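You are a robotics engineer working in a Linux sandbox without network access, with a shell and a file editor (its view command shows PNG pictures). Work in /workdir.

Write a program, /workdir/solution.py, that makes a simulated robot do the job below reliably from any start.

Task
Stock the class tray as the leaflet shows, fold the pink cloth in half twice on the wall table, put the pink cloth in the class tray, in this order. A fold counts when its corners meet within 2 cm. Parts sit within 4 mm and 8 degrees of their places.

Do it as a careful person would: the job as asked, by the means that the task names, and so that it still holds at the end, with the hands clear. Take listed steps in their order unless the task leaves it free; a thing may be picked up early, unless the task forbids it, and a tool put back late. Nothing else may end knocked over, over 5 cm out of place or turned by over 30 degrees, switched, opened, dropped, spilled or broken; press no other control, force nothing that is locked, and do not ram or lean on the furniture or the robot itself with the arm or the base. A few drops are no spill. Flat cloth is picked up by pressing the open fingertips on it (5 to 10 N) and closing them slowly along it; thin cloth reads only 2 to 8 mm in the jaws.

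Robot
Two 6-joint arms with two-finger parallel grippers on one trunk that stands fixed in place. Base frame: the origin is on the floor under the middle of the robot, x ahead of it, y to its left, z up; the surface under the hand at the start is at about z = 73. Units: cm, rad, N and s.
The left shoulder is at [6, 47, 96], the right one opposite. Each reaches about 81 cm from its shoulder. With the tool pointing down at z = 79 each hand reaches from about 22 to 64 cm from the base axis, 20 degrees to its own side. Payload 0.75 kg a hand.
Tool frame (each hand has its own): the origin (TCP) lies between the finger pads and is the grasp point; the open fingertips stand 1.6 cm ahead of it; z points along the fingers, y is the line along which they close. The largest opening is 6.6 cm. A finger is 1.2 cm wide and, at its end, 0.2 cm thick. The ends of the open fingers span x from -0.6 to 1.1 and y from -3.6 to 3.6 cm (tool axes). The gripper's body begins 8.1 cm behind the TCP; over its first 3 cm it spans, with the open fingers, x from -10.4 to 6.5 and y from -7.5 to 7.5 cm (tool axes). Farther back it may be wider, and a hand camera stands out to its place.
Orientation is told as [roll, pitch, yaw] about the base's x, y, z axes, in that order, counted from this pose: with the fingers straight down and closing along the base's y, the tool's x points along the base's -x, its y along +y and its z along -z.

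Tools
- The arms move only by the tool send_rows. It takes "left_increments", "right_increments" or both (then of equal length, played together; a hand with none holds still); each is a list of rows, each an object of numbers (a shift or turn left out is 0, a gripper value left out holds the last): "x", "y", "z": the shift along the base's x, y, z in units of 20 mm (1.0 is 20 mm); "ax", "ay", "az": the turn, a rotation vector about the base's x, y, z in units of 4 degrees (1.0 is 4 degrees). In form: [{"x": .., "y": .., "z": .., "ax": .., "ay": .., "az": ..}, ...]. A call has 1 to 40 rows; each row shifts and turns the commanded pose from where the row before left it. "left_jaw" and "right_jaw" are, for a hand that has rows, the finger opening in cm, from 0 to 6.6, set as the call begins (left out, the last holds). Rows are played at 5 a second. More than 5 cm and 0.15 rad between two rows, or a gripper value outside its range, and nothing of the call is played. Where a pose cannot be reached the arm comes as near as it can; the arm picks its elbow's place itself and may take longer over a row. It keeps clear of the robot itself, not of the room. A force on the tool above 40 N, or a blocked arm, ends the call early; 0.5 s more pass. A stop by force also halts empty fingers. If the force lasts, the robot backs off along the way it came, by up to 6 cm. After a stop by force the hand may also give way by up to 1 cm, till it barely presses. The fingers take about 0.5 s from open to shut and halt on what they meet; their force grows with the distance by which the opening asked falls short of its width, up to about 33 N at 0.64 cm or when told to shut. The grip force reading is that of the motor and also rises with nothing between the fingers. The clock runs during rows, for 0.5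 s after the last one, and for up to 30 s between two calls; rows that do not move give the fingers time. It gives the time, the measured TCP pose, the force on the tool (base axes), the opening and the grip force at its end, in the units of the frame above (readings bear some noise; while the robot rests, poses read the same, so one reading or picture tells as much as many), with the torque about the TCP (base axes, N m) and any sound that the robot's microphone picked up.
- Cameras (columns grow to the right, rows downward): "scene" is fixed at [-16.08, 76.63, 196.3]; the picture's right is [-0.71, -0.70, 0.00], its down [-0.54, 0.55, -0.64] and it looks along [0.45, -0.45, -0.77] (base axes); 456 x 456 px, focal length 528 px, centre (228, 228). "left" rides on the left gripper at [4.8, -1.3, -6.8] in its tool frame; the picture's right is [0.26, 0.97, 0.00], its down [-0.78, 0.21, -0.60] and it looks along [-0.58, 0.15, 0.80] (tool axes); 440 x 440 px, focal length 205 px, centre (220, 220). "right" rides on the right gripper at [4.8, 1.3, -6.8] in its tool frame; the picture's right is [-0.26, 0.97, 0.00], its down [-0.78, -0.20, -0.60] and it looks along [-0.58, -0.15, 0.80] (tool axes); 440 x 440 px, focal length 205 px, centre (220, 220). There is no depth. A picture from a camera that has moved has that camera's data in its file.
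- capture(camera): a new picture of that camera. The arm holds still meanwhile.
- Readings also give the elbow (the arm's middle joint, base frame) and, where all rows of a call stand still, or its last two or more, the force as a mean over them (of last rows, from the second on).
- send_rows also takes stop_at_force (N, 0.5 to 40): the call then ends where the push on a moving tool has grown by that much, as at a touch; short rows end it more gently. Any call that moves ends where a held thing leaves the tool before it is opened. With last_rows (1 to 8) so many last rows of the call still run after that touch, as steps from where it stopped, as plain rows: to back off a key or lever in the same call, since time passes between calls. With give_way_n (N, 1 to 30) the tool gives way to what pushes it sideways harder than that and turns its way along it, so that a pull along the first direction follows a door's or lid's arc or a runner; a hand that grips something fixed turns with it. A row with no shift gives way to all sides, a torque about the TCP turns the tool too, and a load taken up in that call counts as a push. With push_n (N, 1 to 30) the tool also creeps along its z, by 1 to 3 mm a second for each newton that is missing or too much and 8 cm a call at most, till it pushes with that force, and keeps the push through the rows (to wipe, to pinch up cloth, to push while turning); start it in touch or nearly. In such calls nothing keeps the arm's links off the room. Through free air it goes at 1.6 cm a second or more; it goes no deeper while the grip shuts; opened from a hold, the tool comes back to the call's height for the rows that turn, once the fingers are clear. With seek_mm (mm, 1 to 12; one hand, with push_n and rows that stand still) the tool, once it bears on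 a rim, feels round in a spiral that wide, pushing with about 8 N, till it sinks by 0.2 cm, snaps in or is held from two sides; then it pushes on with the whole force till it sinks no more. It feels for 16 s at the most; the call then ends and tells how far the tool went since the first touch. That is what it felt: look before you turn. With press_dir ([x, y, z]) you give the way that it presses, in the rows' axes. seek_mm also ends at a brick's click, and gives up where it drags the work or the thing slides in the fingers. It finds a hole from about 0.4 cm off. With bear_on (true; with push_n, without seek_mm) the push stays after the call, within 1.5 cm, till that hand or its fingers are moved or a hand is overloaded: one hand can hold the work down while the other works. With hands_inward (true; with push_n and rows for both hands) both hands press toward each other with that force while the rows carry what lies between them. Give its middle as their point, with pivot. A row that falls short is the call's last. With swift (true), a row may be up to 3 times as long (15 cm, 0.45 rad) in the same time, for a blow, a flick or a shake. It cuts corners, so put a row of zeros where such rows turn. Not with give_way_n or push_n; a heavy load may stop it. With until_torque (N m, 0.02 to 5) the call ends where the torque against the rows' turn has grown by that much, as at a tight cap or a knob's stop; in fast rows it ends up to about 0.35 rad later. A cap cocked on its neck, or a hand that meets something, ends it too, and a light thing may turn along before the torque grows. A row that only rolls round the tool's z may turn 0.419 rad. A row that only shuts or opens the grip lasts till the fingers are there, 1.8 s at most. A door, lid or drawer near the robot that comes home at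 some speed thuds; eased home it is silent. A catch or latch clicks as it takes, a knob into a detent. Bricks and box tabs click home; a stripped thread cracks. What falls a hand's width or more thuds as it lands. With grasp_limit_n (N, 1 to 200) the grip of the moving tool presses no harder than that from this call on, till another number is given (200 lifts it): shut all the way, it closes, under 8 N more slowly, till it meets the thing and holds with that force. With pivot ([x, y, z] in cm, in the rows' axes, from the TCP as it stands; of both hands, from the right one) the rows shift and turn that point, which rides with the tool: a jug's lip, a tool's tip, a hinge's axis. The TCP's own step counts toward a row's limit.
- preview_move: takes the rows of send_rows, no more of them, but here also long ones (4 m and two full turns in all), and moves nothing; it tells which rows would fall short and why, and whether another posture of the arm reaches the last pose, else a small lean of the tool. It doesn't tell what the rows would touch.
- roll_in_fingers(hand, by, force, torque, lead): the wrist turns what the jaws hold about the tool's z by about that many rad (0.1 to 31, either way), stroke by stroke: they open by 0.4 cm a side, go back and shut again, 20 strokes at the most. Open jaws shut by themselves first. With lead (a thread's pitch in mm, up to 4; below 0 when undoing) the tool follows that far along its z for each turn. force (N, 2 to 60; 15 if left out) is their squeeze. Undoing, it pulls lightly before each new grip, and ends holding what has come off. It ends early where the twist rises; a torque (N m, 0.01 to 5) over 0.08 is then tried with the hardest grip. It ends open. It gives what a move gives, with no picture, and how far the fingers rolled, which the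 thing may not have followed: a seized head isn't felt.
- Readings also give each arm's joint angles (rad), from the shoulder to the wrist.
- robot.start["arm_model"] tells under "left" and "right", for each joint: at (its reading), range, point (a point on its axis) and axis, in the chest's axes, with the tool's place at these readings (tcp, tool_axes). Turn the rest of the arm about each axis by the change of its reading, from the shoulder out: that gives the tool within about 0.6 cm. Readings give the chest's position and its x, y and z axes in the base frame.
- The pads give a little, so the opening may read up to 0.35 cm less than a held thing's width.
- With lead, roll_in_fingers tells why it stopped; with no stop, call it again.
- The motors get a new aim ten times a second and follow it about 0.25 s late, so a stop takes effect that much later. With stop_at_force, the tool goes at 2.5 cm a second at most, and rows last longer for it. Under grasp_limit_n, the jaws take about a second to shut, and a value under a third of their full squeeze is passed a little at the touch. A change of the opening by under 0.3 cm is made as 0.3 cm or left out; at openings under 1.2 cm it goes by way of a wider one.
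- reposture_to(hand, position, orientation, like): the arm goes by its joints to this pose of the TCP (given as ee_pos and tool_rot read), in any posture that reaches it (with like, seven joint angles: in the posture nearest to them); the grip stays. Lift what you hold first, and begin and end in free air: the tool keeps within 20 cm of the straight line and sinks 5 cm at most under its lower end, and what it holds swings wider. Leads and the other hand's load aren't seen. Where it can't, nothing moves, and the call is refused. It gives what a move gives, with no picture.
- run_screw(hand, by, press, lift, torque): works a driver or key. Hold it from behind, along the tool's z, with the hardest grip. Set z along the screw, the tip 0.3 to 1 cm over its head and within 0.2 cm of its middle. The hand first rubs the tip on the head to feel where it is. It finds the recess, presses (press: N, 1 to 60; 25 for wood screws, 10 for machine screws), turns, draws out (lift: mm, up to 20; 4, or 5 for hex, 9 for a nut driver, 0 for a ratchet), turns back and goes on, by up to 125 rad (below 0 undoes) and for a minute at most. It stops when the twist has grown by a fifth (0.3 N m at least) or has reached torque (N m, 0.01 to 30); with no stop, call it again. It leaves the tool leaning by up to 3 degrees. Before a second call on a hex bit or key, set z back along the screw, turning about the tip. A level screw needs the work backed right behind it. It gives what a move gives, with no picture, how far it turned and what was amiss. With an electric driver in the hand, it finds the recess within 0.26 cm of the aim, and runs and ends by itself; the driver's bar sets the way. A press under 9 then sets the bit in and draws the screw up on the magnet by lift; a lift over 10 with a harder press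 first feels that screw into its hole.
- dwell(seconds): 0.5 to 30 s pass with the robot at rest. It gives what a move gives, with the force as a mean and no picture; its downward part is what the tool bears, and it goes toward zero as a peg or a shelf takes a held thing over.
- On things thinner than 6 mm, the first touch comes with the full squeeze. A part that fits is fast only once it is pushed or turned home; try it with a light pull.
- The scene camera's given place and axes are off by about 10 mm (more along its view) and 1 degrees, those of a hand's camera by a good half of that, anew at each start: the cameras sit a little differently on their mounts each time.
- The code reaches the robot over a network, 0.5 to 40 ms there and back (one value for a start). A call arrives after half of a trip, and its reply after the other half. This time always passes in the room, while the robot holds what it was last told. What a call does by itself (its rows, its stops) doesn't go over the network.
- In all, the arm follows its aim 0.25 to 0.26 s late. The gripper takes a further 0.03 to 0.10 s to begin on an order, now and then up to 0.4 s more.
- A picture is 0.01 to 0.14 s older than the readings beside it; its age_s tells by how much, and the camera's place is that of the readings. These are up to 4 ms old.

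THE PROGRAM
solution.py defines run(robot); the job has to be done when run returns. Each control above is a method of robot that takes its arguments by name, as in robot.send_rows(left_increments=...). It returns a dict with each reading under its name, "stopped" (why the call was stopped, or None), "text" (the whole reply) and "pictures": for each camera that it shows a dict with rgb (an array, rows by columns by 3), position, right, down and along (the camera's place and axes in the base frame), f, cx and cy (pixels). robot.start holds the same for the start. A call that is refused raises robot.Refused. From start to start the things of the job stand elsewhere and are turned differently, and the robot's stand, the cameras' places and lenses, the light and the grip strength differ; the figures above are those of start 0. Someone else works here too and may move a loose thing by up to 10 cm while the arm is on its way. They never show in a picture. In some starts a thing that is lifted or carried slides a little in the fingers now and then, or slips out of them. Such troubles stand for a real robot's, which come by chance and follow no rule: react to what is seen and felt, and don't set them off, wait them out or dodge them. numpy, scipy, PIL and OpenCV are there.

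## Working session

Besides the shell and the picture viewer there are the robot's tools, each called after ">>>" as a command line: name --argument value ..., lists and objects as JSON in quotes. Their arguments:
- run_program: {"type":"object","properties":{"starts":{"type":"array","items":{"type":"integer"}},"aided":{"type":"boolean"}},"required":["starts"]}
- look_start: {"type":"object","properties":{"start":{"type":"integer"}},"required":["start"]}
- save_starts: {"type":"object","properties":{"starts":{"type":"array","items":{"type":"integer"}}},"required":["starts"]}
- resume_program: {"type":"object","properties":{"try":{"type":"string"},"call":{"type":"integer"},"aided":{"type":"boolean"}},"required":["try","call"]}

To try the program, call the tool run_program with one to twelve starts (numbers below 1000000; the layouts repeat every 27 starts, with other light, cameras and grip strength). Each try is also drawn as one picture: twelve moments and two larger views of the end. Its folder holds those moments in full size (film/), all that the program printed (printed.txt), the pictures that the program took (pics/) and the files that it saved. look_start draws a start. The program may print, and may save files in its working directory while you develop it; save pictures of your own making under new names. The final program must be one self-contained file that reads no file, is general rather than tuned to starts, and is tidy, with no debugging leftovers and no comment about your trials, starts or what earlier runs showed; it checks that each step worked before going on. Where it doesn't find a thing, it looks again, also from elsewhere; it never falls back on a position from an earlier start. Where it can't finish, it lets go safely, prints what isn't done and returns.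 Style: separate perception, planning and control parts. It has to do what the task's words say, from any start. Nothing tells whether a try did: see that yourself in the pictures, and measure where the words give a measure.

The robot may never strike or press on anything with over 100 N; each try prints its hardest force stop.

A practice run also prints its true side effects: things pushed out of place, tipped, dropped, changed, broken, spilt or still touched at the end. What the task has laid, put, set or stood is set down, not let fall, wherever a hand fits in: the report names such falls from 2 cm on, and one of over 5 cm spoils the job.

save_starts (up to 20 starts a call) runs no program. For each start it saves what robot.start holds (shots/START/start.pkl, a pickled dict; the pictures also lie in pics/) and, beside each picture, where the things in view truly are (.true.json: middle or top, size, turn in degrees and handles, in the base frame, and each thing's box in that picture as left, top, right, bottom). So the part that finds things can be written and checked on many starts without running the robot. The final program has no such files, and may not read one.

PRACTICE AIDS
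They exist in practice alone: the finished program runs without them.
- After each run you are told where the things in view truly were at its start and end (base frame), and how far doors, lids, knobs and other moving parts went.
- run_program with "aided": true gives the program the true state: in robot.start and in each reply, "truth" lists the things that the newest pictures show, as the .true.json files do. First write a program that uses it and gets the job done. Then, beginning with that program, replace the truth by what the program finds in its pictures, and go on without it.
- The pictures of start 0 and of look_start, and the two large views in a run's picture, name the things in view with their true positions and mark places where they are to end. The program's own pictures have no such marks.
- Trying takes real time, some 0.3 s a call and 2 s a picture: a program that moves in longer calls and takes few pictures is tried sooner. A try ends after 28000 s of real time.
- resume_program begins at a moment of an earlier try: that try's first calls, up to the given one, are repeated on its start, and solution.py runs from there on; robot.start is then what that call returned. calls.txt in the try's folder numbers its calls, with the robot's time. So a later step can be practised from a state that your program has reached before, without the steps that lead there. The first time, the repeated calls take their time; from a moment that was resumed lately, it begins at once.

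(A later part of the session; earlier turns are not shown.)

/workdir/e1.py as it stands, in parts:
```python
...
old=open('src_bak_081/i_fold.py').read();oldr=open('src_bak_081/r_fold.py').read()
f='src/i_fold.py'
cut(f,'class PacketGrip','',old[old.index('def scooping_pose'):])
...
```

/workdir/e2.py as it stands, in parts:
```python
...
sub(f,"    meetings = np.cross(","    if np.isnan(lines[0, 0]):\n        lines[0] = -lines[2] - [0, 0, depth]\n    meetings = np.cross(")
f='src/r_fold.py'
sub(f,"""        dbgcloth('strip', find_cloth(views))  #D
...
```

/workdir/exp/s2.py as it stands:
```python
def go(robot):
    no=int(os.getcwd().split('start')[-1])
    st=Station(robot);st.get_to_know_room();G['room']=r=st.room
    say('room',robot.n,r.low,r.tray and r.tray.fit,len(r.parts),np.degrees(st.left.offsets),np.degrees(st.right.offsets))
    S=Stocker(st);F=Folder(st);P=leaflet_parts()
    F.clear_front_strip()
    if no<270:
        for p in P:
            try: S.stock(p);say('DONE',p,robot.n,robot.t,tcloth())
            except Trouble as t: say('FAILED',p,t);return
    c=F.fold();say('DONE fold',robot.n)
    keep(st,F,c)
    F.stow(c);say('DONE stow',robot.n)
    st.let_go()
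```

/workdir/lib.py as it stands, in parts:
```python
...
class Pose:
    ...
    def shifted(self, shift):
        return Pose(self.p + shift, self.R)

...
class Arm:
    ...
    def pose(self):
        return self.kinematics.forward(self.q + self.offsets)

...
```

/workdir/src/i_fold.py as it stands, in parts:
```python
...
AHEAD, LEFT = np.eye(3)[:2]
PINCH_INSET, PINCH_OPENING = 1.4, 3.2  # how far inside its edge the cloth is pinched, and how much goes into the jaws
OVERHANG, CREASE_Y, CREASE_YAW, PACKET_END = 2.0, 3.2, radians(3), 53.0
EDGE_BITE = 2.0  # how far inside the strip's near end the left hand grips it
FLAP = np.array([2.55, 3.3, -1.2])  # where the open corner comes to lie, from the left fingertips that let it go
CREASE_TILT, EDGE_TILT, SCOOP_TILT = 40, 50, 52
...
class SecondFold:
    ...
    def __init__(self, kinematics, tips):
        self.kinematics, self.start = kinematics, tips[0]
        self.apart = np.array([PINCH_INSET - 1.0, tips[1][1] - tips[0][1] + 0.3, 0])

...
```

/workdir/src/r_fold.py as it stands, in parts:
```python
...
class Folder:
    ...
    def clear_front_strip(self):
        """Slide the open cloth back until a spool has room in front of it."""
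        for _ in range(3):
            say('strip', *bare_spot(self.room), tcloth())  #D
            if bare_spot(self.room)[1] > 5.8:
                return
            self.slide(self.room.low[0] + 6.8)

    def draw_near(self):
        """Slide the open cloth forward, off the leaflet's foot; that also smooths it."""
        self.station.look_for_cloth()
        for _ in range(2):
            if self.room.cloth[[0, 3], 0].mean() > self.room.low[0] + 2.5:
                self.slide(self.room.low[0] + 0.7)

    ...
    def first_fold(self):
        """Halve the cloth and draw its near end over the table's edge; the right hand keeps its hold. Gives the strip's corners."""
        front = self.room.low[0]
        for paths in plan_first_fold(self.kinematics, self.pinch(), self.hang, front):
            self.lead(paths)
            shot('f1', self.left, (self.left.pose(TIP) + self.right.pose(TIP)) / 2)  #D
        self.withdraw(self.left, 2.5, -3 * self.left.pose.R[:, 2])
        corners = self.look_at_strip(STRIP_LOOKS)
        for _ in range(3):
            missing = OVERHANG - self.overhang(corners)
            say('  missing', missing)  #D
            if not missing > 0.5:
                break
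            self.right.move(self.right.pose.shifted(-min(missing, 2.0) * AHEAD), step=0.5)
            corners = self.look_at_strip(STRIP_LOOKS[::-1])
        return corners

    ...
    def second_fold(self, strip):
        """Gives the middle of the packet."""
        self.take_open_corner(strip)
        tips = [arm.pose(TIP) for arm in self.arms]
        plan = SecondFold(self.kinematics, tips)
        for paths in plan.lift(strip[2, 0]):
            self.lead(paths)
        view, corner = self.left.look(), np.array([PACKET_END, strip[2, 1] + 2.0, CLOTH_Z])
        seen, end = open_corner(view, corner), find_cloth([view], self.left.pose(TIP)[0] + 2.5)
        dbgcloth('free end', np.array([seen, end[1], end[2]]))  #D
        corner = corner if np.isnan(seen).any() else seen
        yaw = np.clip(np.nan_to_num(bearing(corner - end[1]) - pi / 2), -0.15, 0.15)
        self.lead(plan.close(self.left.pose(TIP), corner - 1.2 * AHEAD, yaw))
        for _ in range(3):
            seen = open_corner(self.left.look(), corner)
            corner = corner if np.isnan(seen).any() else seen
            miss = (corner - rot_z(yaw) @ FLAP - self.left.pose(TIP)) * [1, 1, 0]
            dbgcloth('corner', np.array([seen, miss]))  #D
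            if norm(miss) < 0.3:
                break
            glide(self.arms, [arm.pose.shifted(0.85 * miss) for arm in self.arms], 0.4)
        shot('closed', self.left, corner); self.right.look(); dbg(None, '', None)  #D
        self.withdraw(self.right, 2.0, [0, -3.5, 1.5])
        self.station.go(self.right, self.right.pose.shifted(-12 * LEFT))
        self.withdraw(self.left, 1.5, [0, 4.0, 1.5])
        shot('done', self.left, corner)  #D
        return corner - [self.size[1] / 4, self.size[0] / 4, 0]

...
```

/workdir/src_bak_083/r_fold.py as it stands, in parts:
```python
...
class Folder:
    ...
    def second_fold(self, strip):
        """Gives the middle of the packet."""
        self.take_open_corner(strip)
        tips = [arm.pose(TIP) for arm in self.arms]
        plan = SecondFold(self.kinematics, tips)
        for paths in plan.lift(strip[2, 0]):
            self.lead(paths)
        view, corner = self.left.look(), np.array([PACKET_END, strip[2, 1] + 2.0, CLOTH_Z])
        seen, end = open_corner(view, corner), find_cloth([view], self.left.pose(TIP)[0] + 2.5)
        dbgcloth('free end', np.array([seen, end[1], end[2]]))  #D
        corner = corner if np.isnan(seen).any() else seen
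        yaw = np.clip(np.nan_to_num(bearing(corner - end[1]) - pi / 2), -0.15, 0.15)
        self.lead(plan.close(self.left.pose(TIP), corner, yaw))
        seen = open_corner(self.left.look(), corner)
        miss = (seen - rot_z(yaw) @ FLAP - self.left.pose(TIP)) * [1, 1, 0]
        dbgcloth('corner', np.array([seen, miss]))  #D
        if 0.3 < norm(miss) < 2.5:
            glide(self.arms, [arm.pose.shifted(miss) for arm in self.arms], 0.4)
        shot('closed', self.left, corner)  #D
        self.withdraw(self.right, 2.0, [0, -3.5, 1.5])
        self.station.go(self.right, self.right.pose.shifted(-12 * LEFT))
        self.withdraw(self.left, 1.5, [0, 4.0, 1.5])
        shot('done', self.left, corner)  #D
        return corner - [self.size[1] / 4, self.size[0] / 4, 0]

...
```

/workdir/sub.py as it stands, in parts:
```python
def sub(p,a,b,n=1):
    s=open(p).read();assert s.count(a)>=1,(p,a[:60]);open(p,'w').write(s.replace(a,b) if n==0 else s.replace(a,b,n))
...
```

```bash
cd /workdir && cat src/m_arm.py src/p_job.py
```

```text
# ======================================================================================
# Control
# ======================================================================================

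TOOL_DOWN = np.diag([-1.0, 1.0, -1.0])
ROW_SHIFT, ROW_TURN = 2.0, radians(4.0)
WAIST, SHOULDER, ELBOW, WRIST = 0, 1, 2, 4


class Lag:
    """How far each soft joint trails its command, learnt while the arm works."""

    FRICTION = np.radians([0.15, 0.6, 0.3, 0.25, 0.3, 0.3])
    PER_TORQUE = np.radians([0.0, 0.06, 0.04, 0.0, 0.0, 0.0])
    SAG = np.radians([0.0, -0.13, -0.12, 0.0, 0.0, 0.0])

    def __init__(self, kinematics):
        self.kinematics = kinematics
        prior = np.stack([np.zeros(6), self.SAG, self.FRICTION, self.PER_TORQUE], 1)
        self.normal = np.tile(np.diag([0.1, 10.0, 0.5, 30.0]), (6, 1, 1))
        self.moment = np.einsum("jab,jb->ja", self.normal, prior)
        self.weights = prior
        self.recent = np.zeros((2, 6))

    def features(self, q, way):
        load = np.r_[0, self.kinematics.weight_torques(q), 0, 0, 0]
        return np.stack([np.ones(6), load, way, way * abs(load)], 1)

    def expected(self, q, way):
        return (self.features(q, way) * self.weights).sum(1) + (self.recent * [1 - way, 1 + way]).sum(0) / 2

    def learn(self, q, way, lag, moved):
        x = self.features(q, way) * moved[:, None]
        self.normal += x[:, :, None] * x[:, None, :]
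        self.moment += x * lag[:, None]
        self.weights = np.linalg.solve(self.normal, self.moment[..., None])[..., 0]
        self.recent *= ~moved
        self.correct(way * moved, lag - self.expected(q, way))

    def correct(self, way, miss):
        """Allow for what the joints have just fallen short by, until they next turn far."""
        self.recent += 0.55 * np.clip(miss, -0.01, 0.01) * [way < 0, way > 0]


class Arm:
    """Moves one hand to true poses, allowing for joint friction and joint offsets."""

    def __init__(self, robot, side):
        self.robot, self.side = robot, side
        self.kinematics = Kinematics(side)
        self.camera = HandCamera(self.kinematics)
        self.lag = Lag(self.kinematics)
        self.offsets = np.zeros(6)
        self.way, self.turned_at = np.zeros(6), np.zeros(6)
        self.take(robot.start)
        self.aim = self.q.copy()
        self.aim_known = False
        self.load = self.other = None

    def take(self, reply):
        turn = Rotation.from_euler("xyz", reply[self.side + "_tool_rot"]).as_matrix()
        self.read = Pose(reply[self.side + "_ee_pos"], turn @ TOOL_DOWN)
        self.q = self.kinematics.inverse(self.read, np.delete(reply[self.side + "_joint angles"], 2))
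        self.width = reply[self.side + "_width"]
        self.force = np.array(reply[self.side + "_contact_force"])
        self.reply = reply

    @property
    def pose(self):
        return self.kinematics.forward(self.q + self.offsets)

    def angles(self, pose, near=None):
        """The joint readings at which the tool truly has this pose."""
        return self.kinematics.inverse(pose, (self.q if near is None else near) + self.offsets) - self.offsets

    def jump(self, pose):
        """Go to a pose through free air by the joints; the command is exactly known afterwards."""
        q = self.kinematics.inverse(pose) - self.offsets
        self.way = np.sign(q - self.q)
        aim = q + self.lag.expected(q, self.way)
        goal = self.kinematics.forward(aim)
        orientation = Rotation.from_matrix(goal.R @ TOOL_DOWN).as_euler("xyz")
        self.take(self.robot.reposture_to(hand=self.side, position=goal.p.tolist(), orientation=orientation.tolist(),
                                          like=np.insert(aim, 2, 0.0).tolist()))
        self.aim, self.aim_known = aim, True

    def renew_aim(self):
        """In free air, set a command that was only reckoned."""
        if not self.aim_known and self.q[WRIST] > 0.2:
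            with suppress(self.robot.Refused):
                self.jump(self.pose)

    def trace(self, poses, step):
        """Joint angles along straight lines through the poses, easing out at the end."""
        here, q, angles = self.pose, self.q, []
        for pose in poses:
            shift, turn = here.gap(pose)
            count = max(1, ceil(shift / step), ceil(turn / (0.035 * step)))
            for share in np.arange(1, count + 1) / count:
                q = self.angles(here.toward(pose, share), q)
                angles.append(q)
            here = pose
        before = angles[-2] if len(angles) > 1 else self.q
        if abs(q - before).max() > 0.02:
            angles.insert(-1, 0.25 * before + 0.75 * q)
        return angles

    def aims(self, angles, least=radians(0.1)):
        """Commands that lead each joint by its friction in the way that it turns."""
        aims, last, self.turned_at = [], self.q, self.q
        for q in angles:
            turning = abs(q - last) > least
            way = np.where(turning, np.sign(q - last), self.way)
            self.turned_at = np.where(way != self.way, last, self.turned_at)
            self.way, last = way, np.where(turning, q, last)
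            aims.append(q + self.lag.expected(q, self.way))
        return aims

    def rows(self, aims):
        rows, here = [], self.kinematics.forward(self.aim)
        for aim in aims:
            pose = self.kinematics.forward(aim)
            shift, turn = here.gap(pose)
            count = max(1, ceil(shift / 4.8), ceil(turn / 0.145))
            values = np.r_[(pose.p - here.p) / ROW_SHIFT, rot_vector(pose.R @ here.R.T) / ROW_TURN] / count
            rows += [dict(zip(("x", "y", "z", "ax", "ay", "az"), values.tolist()))] * count
            here = pose
        self.aim = aims[-1]
        return rows

    def guess_aim(self, friction=1.0):
        """Reckon the command from the readings after a call has changed it by itself."""
        self.aim = self.q + friction * self.lag.expected(self.q, self.way)
        self.aim_known = False

    def review(self):
        """Learn from the joints that have just slid: their lag if the command is known, else the command."""
        slid = (self.q - self.turned_at) * self.way
        if abs(self.aim - self.q - self.lag.expected(self.q, self.way)).max() > radians(3.0):
            say('  LOST AIM', self.side, np.degrees(self.aim - self.q), self.q)  #D
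            self.guess_aim()
        elif self.aim_known:
            self.lag.learn(self.q, self.way, self.aim - self.q, slid > radians(1.0))
        else:
            self.aim = np.where(slid > radians(0.6), self.q + self.lag.expected(self.q, self.way), self.aim)

    def move(self, *poses, step=3.0, **options):
        return follow({self: self.trace(poses, step)}, **options)

    def can_follow(self, poses):
        """Whether the robot would play this path to its end."""
        rows = copy(self).rows(self.trace(poses, 2.5))
        return "fall short" not in self.robot.preview_move(**{self.side + "_increments": rows[:40]})["text"]

    def turns_to(self, point, target, joints):
        return self.kinematics.nudge(self.q + self.offsets, point, target, joints)

    def turn(self, *turns, free=True):
        """Turn some joints a little from where they are; the others rest in the middle of their friction."""
        angles, self.way = [self.q + turn for turn in turns], np.zeros(6)
        if play({self: self.rows(self.aims(angles, radians(0.025)))}) and free:
            self.lag.correct(self.way, angles[-1] - self.q)

    def nudge(self, point, target):
        """Correct the place of a point of the tool without the shoulder, which sticks the most."""
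        self.turn(self.turns_to(point, target, [WAIST, ELBOW, WRIST]))

    def jaws(self, width, rows=2, **options):
        """Work the fingers while no joint leans on its friction, so that the hand keeps still."""
        self.way = np.zeros(6)
        play({self: self.rows([self.q + self.lag.expected(self.q, self.way)] * rows)}, width, **options)

    def picture(self):
        return self.robot.capture(camera=self.side)["pictures"][self.side]

    def look(self):
        return self.camera.view(self.picture(), self.q, self.offsets, self.width)


def play(rows, jaw=None, **options):
    """Send each arm its rows; false if the robot stopped, which sets both arms' commands to where they are."""
    first_arm, count = next(iter(rows)), max(map(len, rows.values()))
    for first in range(0, count, 40):
        call = {arm.side + "_increments": (own + [{}] * (count - len(own)))[first:first + 40] for arm, own in rows.items()}
        call.update({arm.side + "_jaw": float(jaw) for arm in rows if jaw is not None})
        reply = first_arm.robot.send_rows(**call, **options)
        for arm in (first_arm, first_arm.other):
            arm.take(reply)
            if reply["stopped"]:
                arm.guess_aim(0.0)
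        if reply["stopped"]:
            return False
    return True


def follow(angles, **options):
    """Lead each arm through its list of joint angles."""
    done = play({arm: arm.rows(arm.aims(own)) for arm, own in angles.items()}, **options)
    for arm in angles if done else ():
        arm.review()
    return done


def move_together(arms, paths, **options):
    """Move both hands along paths with equally many close poses."""
    angles = {arm: [arm.q] for arm in arms}
    for arm, path in zip(arms, paths):
        for pose in path:
            angles[arm].append(arm.angles(pose, angles[arm][-1]))
    return follow({arm: own[1:] for arm, own in angles.items()}, **options)


def glide(arms, goals, step=1.5, **options):
    """Move both hands straight to their goals."""
    gaps = np.array([arm.pose.gap(goal) for arm, goal in zip(arms, goals)])
    count = max(2, ceil((gaps / (step, 0.08)).max()))
    shares = np.arange(1, count + 1) / count
    return move_together(arms, [[arm.pose.toward(goal, share) for share in shares] for arm, goal in zip(arms, goals)], **options)


def press(rows, force, **options):
    """Play rows while the fingertips press on the table; the soft arms would skid outward under a push straight down."""
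    play(rows, push_n=force, press_dir=[-0.37, 0, -0.93], **options)
    for arm in rows:
        arm.guess_aim(0.0)


def level_fingertips(arms, force):
    """Tilt the pressing hands in small steps until both fingertips of each bear alike."""
    ways = dict.fromkeys(arms, 0)
    for _ in range(8):
        rows = {}
        for arm in arms:
            closing = arm.pose.R[:, 1]
            tilt = degrees(closing[2]) + 0.1
            way = -np.sign(tilt) * (abs(tilt) > 0.13)
            step = way * radians(0.75 * abs(tilt) + (0.08 if way == ways[arm] else 0.25))
            turn = unit(np.cross(closing, UP)) * step / ROW_TURN
            rows[arm], ways[arm] = [{"ax": turn[0], "ay": turn[1]}, {}], way or ways[arm]
        say('  tilt', [round(degrees(a.pose.R[2, 1]), 2) for a in arms])  #D
        if not any(own[0]["ax"] or own[0]["ay"] for own in rows.values()):
            return
        press(rows, force)


# ======================================================================================
# The job: getting to know the room
# ======================================================================================

# Looks for the left hand: x, y, z, then turn from the radial direction, lean and roll in degrees.
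CLOTH_LOOKS = [(32, 14, 100, 0, 0, 20), (36, 4, 102, 0, 10, 55), (42, -2, 100, 0, 25, 20), (45, 0, 96, 35, 25, -35),
               (40, 8, 90, -30, 10, 70), (38, 12, 90, 0, -10, -20), (28, 20, 88, 0, 25, 0)]
PART_LOOKS = [(35, 30, 95, 15, -15, 0), (35, 48, 95, -17, -15, 0), (44, 54, 94, -25, -20, 0), (44, 39, 94, -3, -20, 0),
              (44, 24, 94, 16, -20, 0), (54, 24, 94, 10, -5, 0), (54, 39, 94, -5, -5, 0), (54, 54, 94, -23, -5, 0),
              (60, 50, 92, -18, 10, 0), (60, 34, 92, -2, 10, 0)]
TRAY_LOOKS = [(36, 32, 100, 0, 0, 15), (48, 32, 98, 0, -10, 25)]
LOOK_CHANGES = [(0, 0, 0, 0, 0, 0), (-2, 4, 3, 0, -5, -20), (-1, -2, 2, 0, 5, 20)]
PARKING = (36, 42, 98, 0, 0, 0)


def look_pose(arm, x, y, z, turn, lean, roll):
    """A pose given for the left hand; the right one takes its mirror image."""
    side = -arm.kinematics.sign
    place = np.array([x, side * y, z])
    azimuth = bearing(place - arm.kinematics.shoulder) + side * radians(turn)
    return Pose(place, tool_axes(azimuth, radians(lean), side * radians(roll)))


class Station:
    """The two arms and what they know of the room."""

    def __init__(self, robot):
        self.robot = robot
        self.left, self.right = self.arms = Arm(robot, "left"), Arm(robot, "right")
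        self.left.other, self.right.other = self.right, self.left
        self.room = None

    def travel(self, arm, goal, load=None, jaw=None):
        """Go through free air to above the goal, once the other hand is out of the way."""
        other = arm.other
        if norm(other.pose.p - goal.p) < 33 and other.pose.p[1] * other.kinematics.sign > -25:
            self.park(other)
        self.go(arm, goal, load, jaw)

    def go(self, arm, goal, load=None, jaw=None):
        if jaw is not None and raised(arm.pose).p[2] > arm.pose.p[2] + 0.5:
            arm.move(raised(arm.pose))
        if arm.q[WRIST] < 0.08:
            self.unfold_wrist(arm)
        route = plan_route(arm.kinematics, self.room, arm.pose, goal, load) if self.room else [goal]
        if not arm.move(*route, step=3.5 if load else 4.5, jaw=jaw):
            raise Trouble(f"the {arm.side} hand was stopped on its way")
        if norm(arm.pose.p - route[-1].p) > 2.0:
            say('  SHORT', arm.side, arm.pose.p - route[-1].p, arm.q)  #D
            arm.move(route[-1])
        arm.renew_aim()

    @staticmethod
    def unfold_wrist(arm):
        """Bend the wrist back to its usual side, high above the table."""
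        q = arm.kinematics.inverse(arm.pose.shifted(8 * UP))
        arm.move(arm.pose.shifted(8 * UP))
        say('  UNFOLD', arm.side, arm.q)  #D
        arm.jump(arm.kinematics.forward(np.r_[q[:3], 0.0, 0.6, 0.0]))

    def park(self, arm):
        self.travel(arm, look_pose(arm, *PARKING))

    def release(self, arm, opening):
        arm.jaws(opening, 3)
        arm.load = None
        arm.move(raised(arm.pose), step=2.0)

    def let_go(self):
        """Empty both hands and lift them clear; a part that is still held is first lowered onto what is below it."""
        for arm in self.arms:
            if arm.load and arm.width > 1.0:
                drop = distances(self.room.floors(), arm.load.moved(arm.pose).hull()).min()
                arm.move(arm.pose.shifted(-max(drop - 0.3, 0) * UP), step=1.0, stop_at_force=20)
            if arm.width < 6.0 or raised(arm.pose).p[2] > arm.pose.p[2] + 0.5:
                self.release(arm, min(arm.width + 2.0, 6.6))

    def looks(self, arm, places, load=None):
        views = []
        for place in places:
            self.travel(arm, look_pose(arm, *place), load, None if load else 6.6)
            view = arm.look()
            views.append(view.without([load.moved(view.tool)]) if load else view)
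        return views

    def calibrate(self):
        """Find the hand cameras' mounts and the arms' joint offsets from the sight of the open cloth; gives both hands' views."""
        shots, trouble = {arm: [] for arm in self.arms}, None
        for change in LOOK_CHANGES:
            for arm in self.arms:
                for place in CLOTH_LOOKS:
                    self.travel(arm, look_pose(arm, *np.add(place, change)), jaw=6.6)
                    shots[arm].append((arm.picture(), arm.read, arm.q))
                self.park(arm)
            try:
                offsets, views = find_all_offsets([arm.camera for arm in self.arms], shots.values(), [arm.width for arm in self.arms])
            except Trouble as cause:
                trouble = cause
                continue
            self.left.offsets, self.right.offsets = offsets
            return views
        raise trouble

    def get_to_know_room(self):
        for arm in self.arms:
            arm.jump(look_pose(arm, *PARKING))
        left_views, right_views = self.calibrate()
        cloth_views, part_views = left_views + right_views, self.looks(self.left, PART_LOOKS) + left_views
        low, high = find_table(part_views + right_views, find_cloth(cloth_views))
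        self.room = Room(low, high, find_board(part_views, low, high), find_leaflet(cloth_views + part_views[:7], low, high))
        self.look_for_tray()
        self.note_cloth(cloth_views)
        self.search(leaflet_parts(), part_views, low + [0, 55, 0], high)

    def note_cloth(self, views):
        """Note where the open cloth lies; false if its four edges are not seen."""
        corners = find_cloth(views)
        say('  cloth', corners[:, :2].ravel(), tcloth())  #D
        if np.isnan(corners).any():
            return False
        self.room.cloth, self.room.spots = corners, flat_spots(views, corners)
        return True

    def look_for_cloth(self):
        views = []
        for places in (CLOTH_LOOKS[:2], CLOTH_LOOKS[2:5]):
            for arm in self.arms[::-1]:
                views += self.looks(arm, places)
            if self.note_cloth(views):
                return
        raise Trouble("the cloth is not lying open on the table")

    def search(self, parts, views, low, high):
        low, high = np.maximum(low, self.room.low) - 1, np.minimum(high, self.room.high) + 1
        floors = (TABLE_Z, TABLE_Z + BOARD_TOP)
        maps = {kind: likely_places(views, kind, low, high, floors) for kind in {part.kind for part in parts}}
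        for part in parts:
            found = find_part(part, maps[part.kind], views)
            if found:
                self.room.parts[part.colour] = found

    def look_for(self, part, near):
        """Search round the place where a part was last, then all over the table."""
        room = self.room
        points = [room.low + [x, y, 0] for y in (85, 60, 40, 15) for x in (12, 34)]
        if near is not None:
            points = [near] + sorted(points, key=lambda point: norm(point - near))
        for point in points:
            arm, views = min(self.arms, key=lambda arm: norm(arm.kinematics.shoulder - point)), []
            for pose in looks_round(arm.kinematics, room, point):
                self.travel(arm, pose, jaw=6.6)
                views.append(arm.look())
                dbg(arm, 'search', None)  #D
            if views:
                self.search([part], views, point - 17, point + 17)
            say('  searched', part, point, room.parts.get(part.colour) and room.parts[part.colour].centre)  #D
            if part.colour in room.parts:
                return
        raise Trouble(f"the {part} is nowhere to be seen")

    def look_for_tray(self, load=None):
        views = self.looks(self.right, TRAY_LOOKS, load)
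        tray = find_tray(views, self.room.stocked, self.room.low, self.room.high)
        if tray is None:
            raise Trouble("the tray is nowhere to be seen")
        self.room.tray = tray
```

```bash
cd /workdir && cat t53.py; for k in 351 374 364 359; do echo == $k; grep -E "free end|corner|closed|done|shut" runs/084_start$k/out.txt | cut -c1-210; done
```

```text
import sys,glob,re,numpy as np
np.set_printoptions(precision=1,suppress=True,linewidth=190,sign=' ',floatmode='fixed')
def C(l): return np.array([list(map(float,x.split()[-3:] if i<3 else x.split()[:3])) for i,x in enumerate(l.split('|'))])
TP=lambda l:np.array(l.split('tip')[1].split(']')[0].strip(' []').split(),float)
R=[]
for f in sorted(sum([glob.glob(f'runs/{r}_start*/out.txt') for r in sys.argv[1:]],[])):
    no=int(f.split('start')[1].split('/')[0]);L=open(f).read().split('\n');g=lambda k:[l for l in L if re.match(r'P \d+ '+k,l) and '|' in l]
    if not g('done'): continue
    s,c,d=C(g('shut')[0]),C(g('closed')[0]),C(g('done')[0]);ts,tc=TP(g('shut')[0]),TP(g('closed')[0])
    k=[l for l in L if re.match(r' +\d+ corner',l)][-1];e=np.array(k.split('[')[1].split(']')[0].split(),float);T=C(k)
    fr=[l for l in L if re.match(r' +\d+ free end',l)][0];e2=np.array(fr.split('[')[1].split(']')[0].split(),float).reshape(3,2);yaw=np.degrees(np.arctan2(*(e2[0]-e2[1])[::-1]))-90
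    off=0.5*(f[5:8]=='078')
    row=[s[1]-ts,c[1]-c[0]-[off,0,0],d[1]-c[1],e[:2]-T[0,:2],e[2:],np.array([yaw]),(d[1]-d[0])[:2]-[off,0]]
    R.append((row[-1][0],f[5:8],no,row))
for _,a,no,row in sorted(R,key=lambda r:r[0]): print(a,no,*sum(zip(['shut H1-tip','closed H1-A0','flop','seen-A0','miss','yaw','H1-A0'],row),()))
== 351
P 163 shut 31.3 -0.7 0.1 | -0.9 0.1 3.3 | -0.5 -1.2 1.9 | 30.5 -0.3 0.1 spread 32.4 0.20 tip [-0.02 -2.54  0.94]
  167 free end [53.5  15.26 53.44  2.01   nan   nan] T 53.9 15.5 73.1 | 45.4 13.4 84.5 | 45.5 11.8 83.4 | 53.1 15.9 73.1 spread 14.4
  169 corner [53.64 15.29  1.28  0.09] T 53.9 15.6 73.1 | 50.7 14.8 76.3 | 50.8 13.3 75.5 | 53.1 15.9 73.1 spread 4.6
  171 corner [53.97 15.55  0.59  0.26] T 54.2 15.8 73.1 | 51.7 14.9 76.2 | 51.8 13.4 75.4 | 53.4 16.2 73.1 spread 4.1
  173 corner [54.28 15.76  0.49  0.28] T 54.5 16.1 73.1 | 52.1 15.1 76.3 | 52.3 13.6 75.4 | 53.7 16.4 73.1 spread 4.1
P 175 closed 0.5 0.6 -0.0 | -1.8 -0.5 3.1 | -1.6 -1.9 2.3 | -0.3 0.9 -0.0 spread 4.0 0.20 tip [-2.65 -3.3   1.21]
P 185 done 0.5 0.6 -0.0 | -0.1 0.6 0.1 | 0.4 -0.6 1.0 | -0.3 0.9 -0.0 spread 1.9 1.50 tip [-2.56  1.13 10.37]
== 374
P 164 shut 31.1 -0.9 0.1 | -1.8 -0.1 3.2 | -1.6 -0.4 2.5 | 30.8 -0.4 0.1 spread 33.1 0.18 tip [ 0.29 -2.76  1.03]
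  168 free end [52.82 15.07 53.51  1.4  53.23 15.11] T 53.2 15.1 73.1 | 45.5 12.8 84.6 | 45.6 12.2 84.3 | 52.9 15.5 73.1 spread 14.0
  170 corner [  nan   nan  1.12 -0.  ] T 53.3 15.1 73.1 | 50.4 14.5 76.2 | 50.4 14.2 76.1 | 53.0 15.6 73.1 spread 4.3
  172 corner [53.87 15.38  1.28  0.32] T 54.1 15.2 73.1 | 51.3 14.5 76.1 | 51.3 14.2 76.0 | 53.8 15.6 73.1 spread 4.2
  174 corner [54.68 15.62  1.11  0.34] T 54.9 15.5 73.1 | 52.3 14.7 76.2 | 52.3 14.4 76.0 | 54.6 15.9 73.1 spread 4.1
P 176 closed 1.1 0.3 -0.0 | -1.5 -0.5 3.0 | -1.5 -0.9 2.9 | 0.7 0.7 -0.0 spread 4.1 0.18 tip [-2.56 -3.42  1.12]
P 186 done 1.1 0.2 -0.0 | -0.2 0.3 0.2 | 0.0 -0.3 0.3 | 0.8 0.7 -0.0 spread 1.3 1.47 tip [-2.25  1.2  10.24]
== 364
P 156 shut 30.4 1.4 0.1 | -2.4 -0.3 3.2 | -0.9 -1.8 1.7 | 30.2 1.5 0.1 spread 33.0 0.19 tip [-0.3  -2.79  1.12]
  160 free end [  nan   nan 53.93  3.86   nan   nan] T 52.7 16.2 73.1 | 45.6 12.8 84.8 | 45.2 11.5 82.8 | 52.5 16.3 73.1 spread 14.1
  162 corner [52.85 16.1   1.24 -1.04] T 52.7 16.3 73.1 | 50.4 16.7 76.1 | 49.8 14.9 75.0 | 52.5 16.4 73.1 spread 3.8
  164 corner [53.45 15.45  1.05 -0.73] T 53.3 15.6 73.1 | 51.2 15.7 76.2 | 50.7 13.9 75.1 | 53.1 15.7 73.1 spread 3.7
  166 corner [54.05 14.85  0.88 -0.61] T 53.9 15.1 73.1 | 52.0 15.0 76.2 | 51.4 13.2 75.1 | 53.7 15.1 73.1 spread 3.7
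P 168 closed 0.2 -0.1 -0.0 | -1.5 -0.4 3.1 | -2.1 -2.2 2.0 | 0.0 -0.1 -0.0 spread 3.7 0.19 tip [-2.56 -3.49  1.39]
P 178 done 0.7 -0.8 -0.0 | -0.9 0.4 -0.0 | -1.0 -0.9 1.3 | 0.5 -0.7 -0.0 spread 2.1 1.49 tip [-2.58  1.05 10.43]
== 359
P 156 shut 31.0 -0.3 0.1 | -2.0 -0.2 3.3 | -1.8 -0.4 2.6 | 30.8 0.2 0.1 spread 33.2 0.19 tip [-0.17 -2.61  0.93]
  160 free end [53.73 14.88 53.27  1.14 54.18 14.85] T 54.0 14.5 73.1 | 45.4 12.7 84.8 | 45.3 11.9 84.8 | 53.8 15.0 73.1 spread 14.8
  162 corner [53.88 14.74  0.83 -0.08] T 54.1 14.6 73.1 | 51.5 14.5 76.9 | 51.4 14.1 77.0 | 53.9 15.0 73.1 spread 4.8
  164 corner [53.81 14.72  0.31  0.08] T 54.1 14.6 73.1 | 51.9 14.4 76.8 | 51.9 14.0 77.0 | 53.9 15.0 73.1 spread 4.5
  166 corner [53.84 14.73  0.14  0.12] T 54.1 14.6 73.1 | 52.1 14.3 76.8 | 52.1 13.9 77.0 | 53.9 15.0 73.1 spread 4.4
P 167 closed 0.3 -0.1 -0.0 | -1.7 -0.4 3.7 | -1.7 -0.8 3.9 | 0.1 0.3 -0.0 spread 4.4 0.19 tip [-2.79 -3.33  2.  ]
P 177 done 0.4 -0.1 -0.0 | -0.2 0.6 -0.0 | -0.1 -0.2 0.3 | 0.1 0.2 -0.0 spread 0.9 1.49 tip [-2.57  1.02 11.4 ]
```

```bash
cd /workdir && cp -r src src_bak_084 && python - <<'E'
from sub import *
p='src/i_fold.py'
sub(p,"OVERHANG, CREASE_Y, CREASE_YAW, PACKET_END = 2.0,","OVERHANG, CREASE_Y, CREASE_YAW, PACKET_END = 1.6,")
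sub(p,"EDGE_BITE = 2.0 ","EDGE_BITE = 1.6 ")
sub(p,"np.array([2.55, 3.3, -1.2])","np.array([2.1, 3.3, -2.2])")
sub(p,"np.array([PINCH_INSET - 1.0, tips","np.array([0.0, tips")
p='src/r_fold.py'
sub(p,"if not missing > 0.5:","if not missing > 0.4:")
sub(p,"corner - 1.2 * AHEAD, yaw","corner - 1.0 * AHEAD, yaw")
sub(p,"""        for _ in range(3):
            seen = open_corner""","""        for _ in range(2):
            seen = open_corner""")
sub(p,"arm.pose.shifted(0.85 * miss)","arm.pose.shifted(miss)")
E
python build.py exp/dbg.py exp/s2.py; cat t47.py; cat t51.py
```

```text
import sys,glob,re,numpy as np
np.set_printoptions(precision=1,suppress=True,linewidth=190,sign=' ',floatmode='fixed')
def C(l): return np.array([list(map(float,x.split()[-3:] if i<3 else x.split()[:3])) for i,x in enumerate(l.split('|'))])
sp=lambda c:np.linalg.norm(c[:,None]-c,axis=2).max().round(1)
for f in sorted(sum([glob.glob(f'runs/{r}_start*/out.txt') for r in sys.argv[1:]],[])):
    L=open(f).read().split('\n');g=lambda k:[l for l in L if re.match(r'P \d+ '+k,l) and '|' in l]
    o=[f[5:8]+'_'+f.split('start')[1].split('/')[0].ljust(4),sum('P tent' in l for l in L)]
    if g('f1'):
        l=g('f1')[0];tz=float(l.split('tip')[1].strip(' []').split()[2]);z=-C(l)[:,2]+np.array([tz,-tz,-tz,tz]);o+=['hang',z[[0,3,1,2]]]
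    if g('under'):
        a=C(g('under')[0]);o+=['strip',np.array([a[0,1]-a[3,1],a[1,1]-a[2,1]])]
    if g('done'):
        a=C(g('done')[-1])[:,:2];a-=a[3];o+=['x',a[:3,0],'y',a[:3,1],sp(a)]
    s=[l for l in L if l.startswith('stowed') and '|' in l]
    if s:
        b=C(s[-1])[:,1::-1];b-=b[3];o+=['tray',b[:3,0],b[:3,1],sp(b),g('spine')[-1].split('tip')[0].split()[-1]]
    e=[l for l in L if 'Trouble:' in l or 'Error' in l]
    print(*o,*(x[-40:] for x in e))
import sys,glob,re,numpy as np
np.set_printoptions(precision=1,suppress=True,linewidth=190,sign=' ',floatmode='fixed')
def C(l): return np.array([list(map(float,x.split()[-3:] if i<3 else x.split()[:3])) for i,x in enumerate(l.split('|'))])
for f in sorted(sum([glob.glob(f'runs/{r}_start*/out.txt') for r in sys.argv[1:]],[])):
    no=int(f.split('start')[1].split('/')[0]);xf=32.25 if no%27 in(0,1,2,4,5,9,10,14,15,16,17,18,20,23,24,26) else 27.25
    L=open(f).read().split('\n');room=[l for l in L if l.startswith('room')][0];fe=float(room.split('[')[1].split()[0])
    S=[l for l in L if re.match(r' +\d+ strip',l)]
    cl=[l for l in L if l.startswith('  cloth')][-1];c0=np.array(cl.split('[')[1].split(']')[0].split(),float).reshape(4,2);W=(np.linalg.norm(c0[3]-c0[0])+np.linalg.norm(c0[2]-c0[1]))/2
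    t0=C(cl);Wt=(np.linalg.norm(t0[0]-t0[1])+np.linalg.norm(t0[2]-t0[3]))/2
    o=[f[5:8],no,'xf',xf,'fe%+.2f'%(fe-xf),'W %.1f/%.1f'%(W,Wt)]
    for l in (S[0],S[-1]):
        e=np.array(l.split('[')[1].split(']')[0].split(),float).reshape(4,2);t=C(l)
        o+=['| yaw %.0f'%np.degrees(np.arctan2(*(t[0]-t[1])[1::-1])),'over',xf-t[[1,2],0],'mat',xf-t[[0,3],0]+Wt,'z%.1f'%(t[2,2]-73),'est %.1f %.1f'%(fe-e[3,0],fe-e[2,0]+W)]
    sh=[l for l in L if re.match(r'P \d+ shut',l)];d=[l for l in L if re.match(r'P \d+ done',l)]
    if sh and d:
        a=C(d[0]);tip=np.array(sh[0].split('tip')[1].strip(' []').split(),float);b=C(sh[0])
        o+=['flap %.1f'%(Wt-(b[[0,3],0].mean()-tip[0])),'H-A %.1f'%(a[[1,2],0].mean()-a[[0,3],0].mean())]
    print(*o)
```

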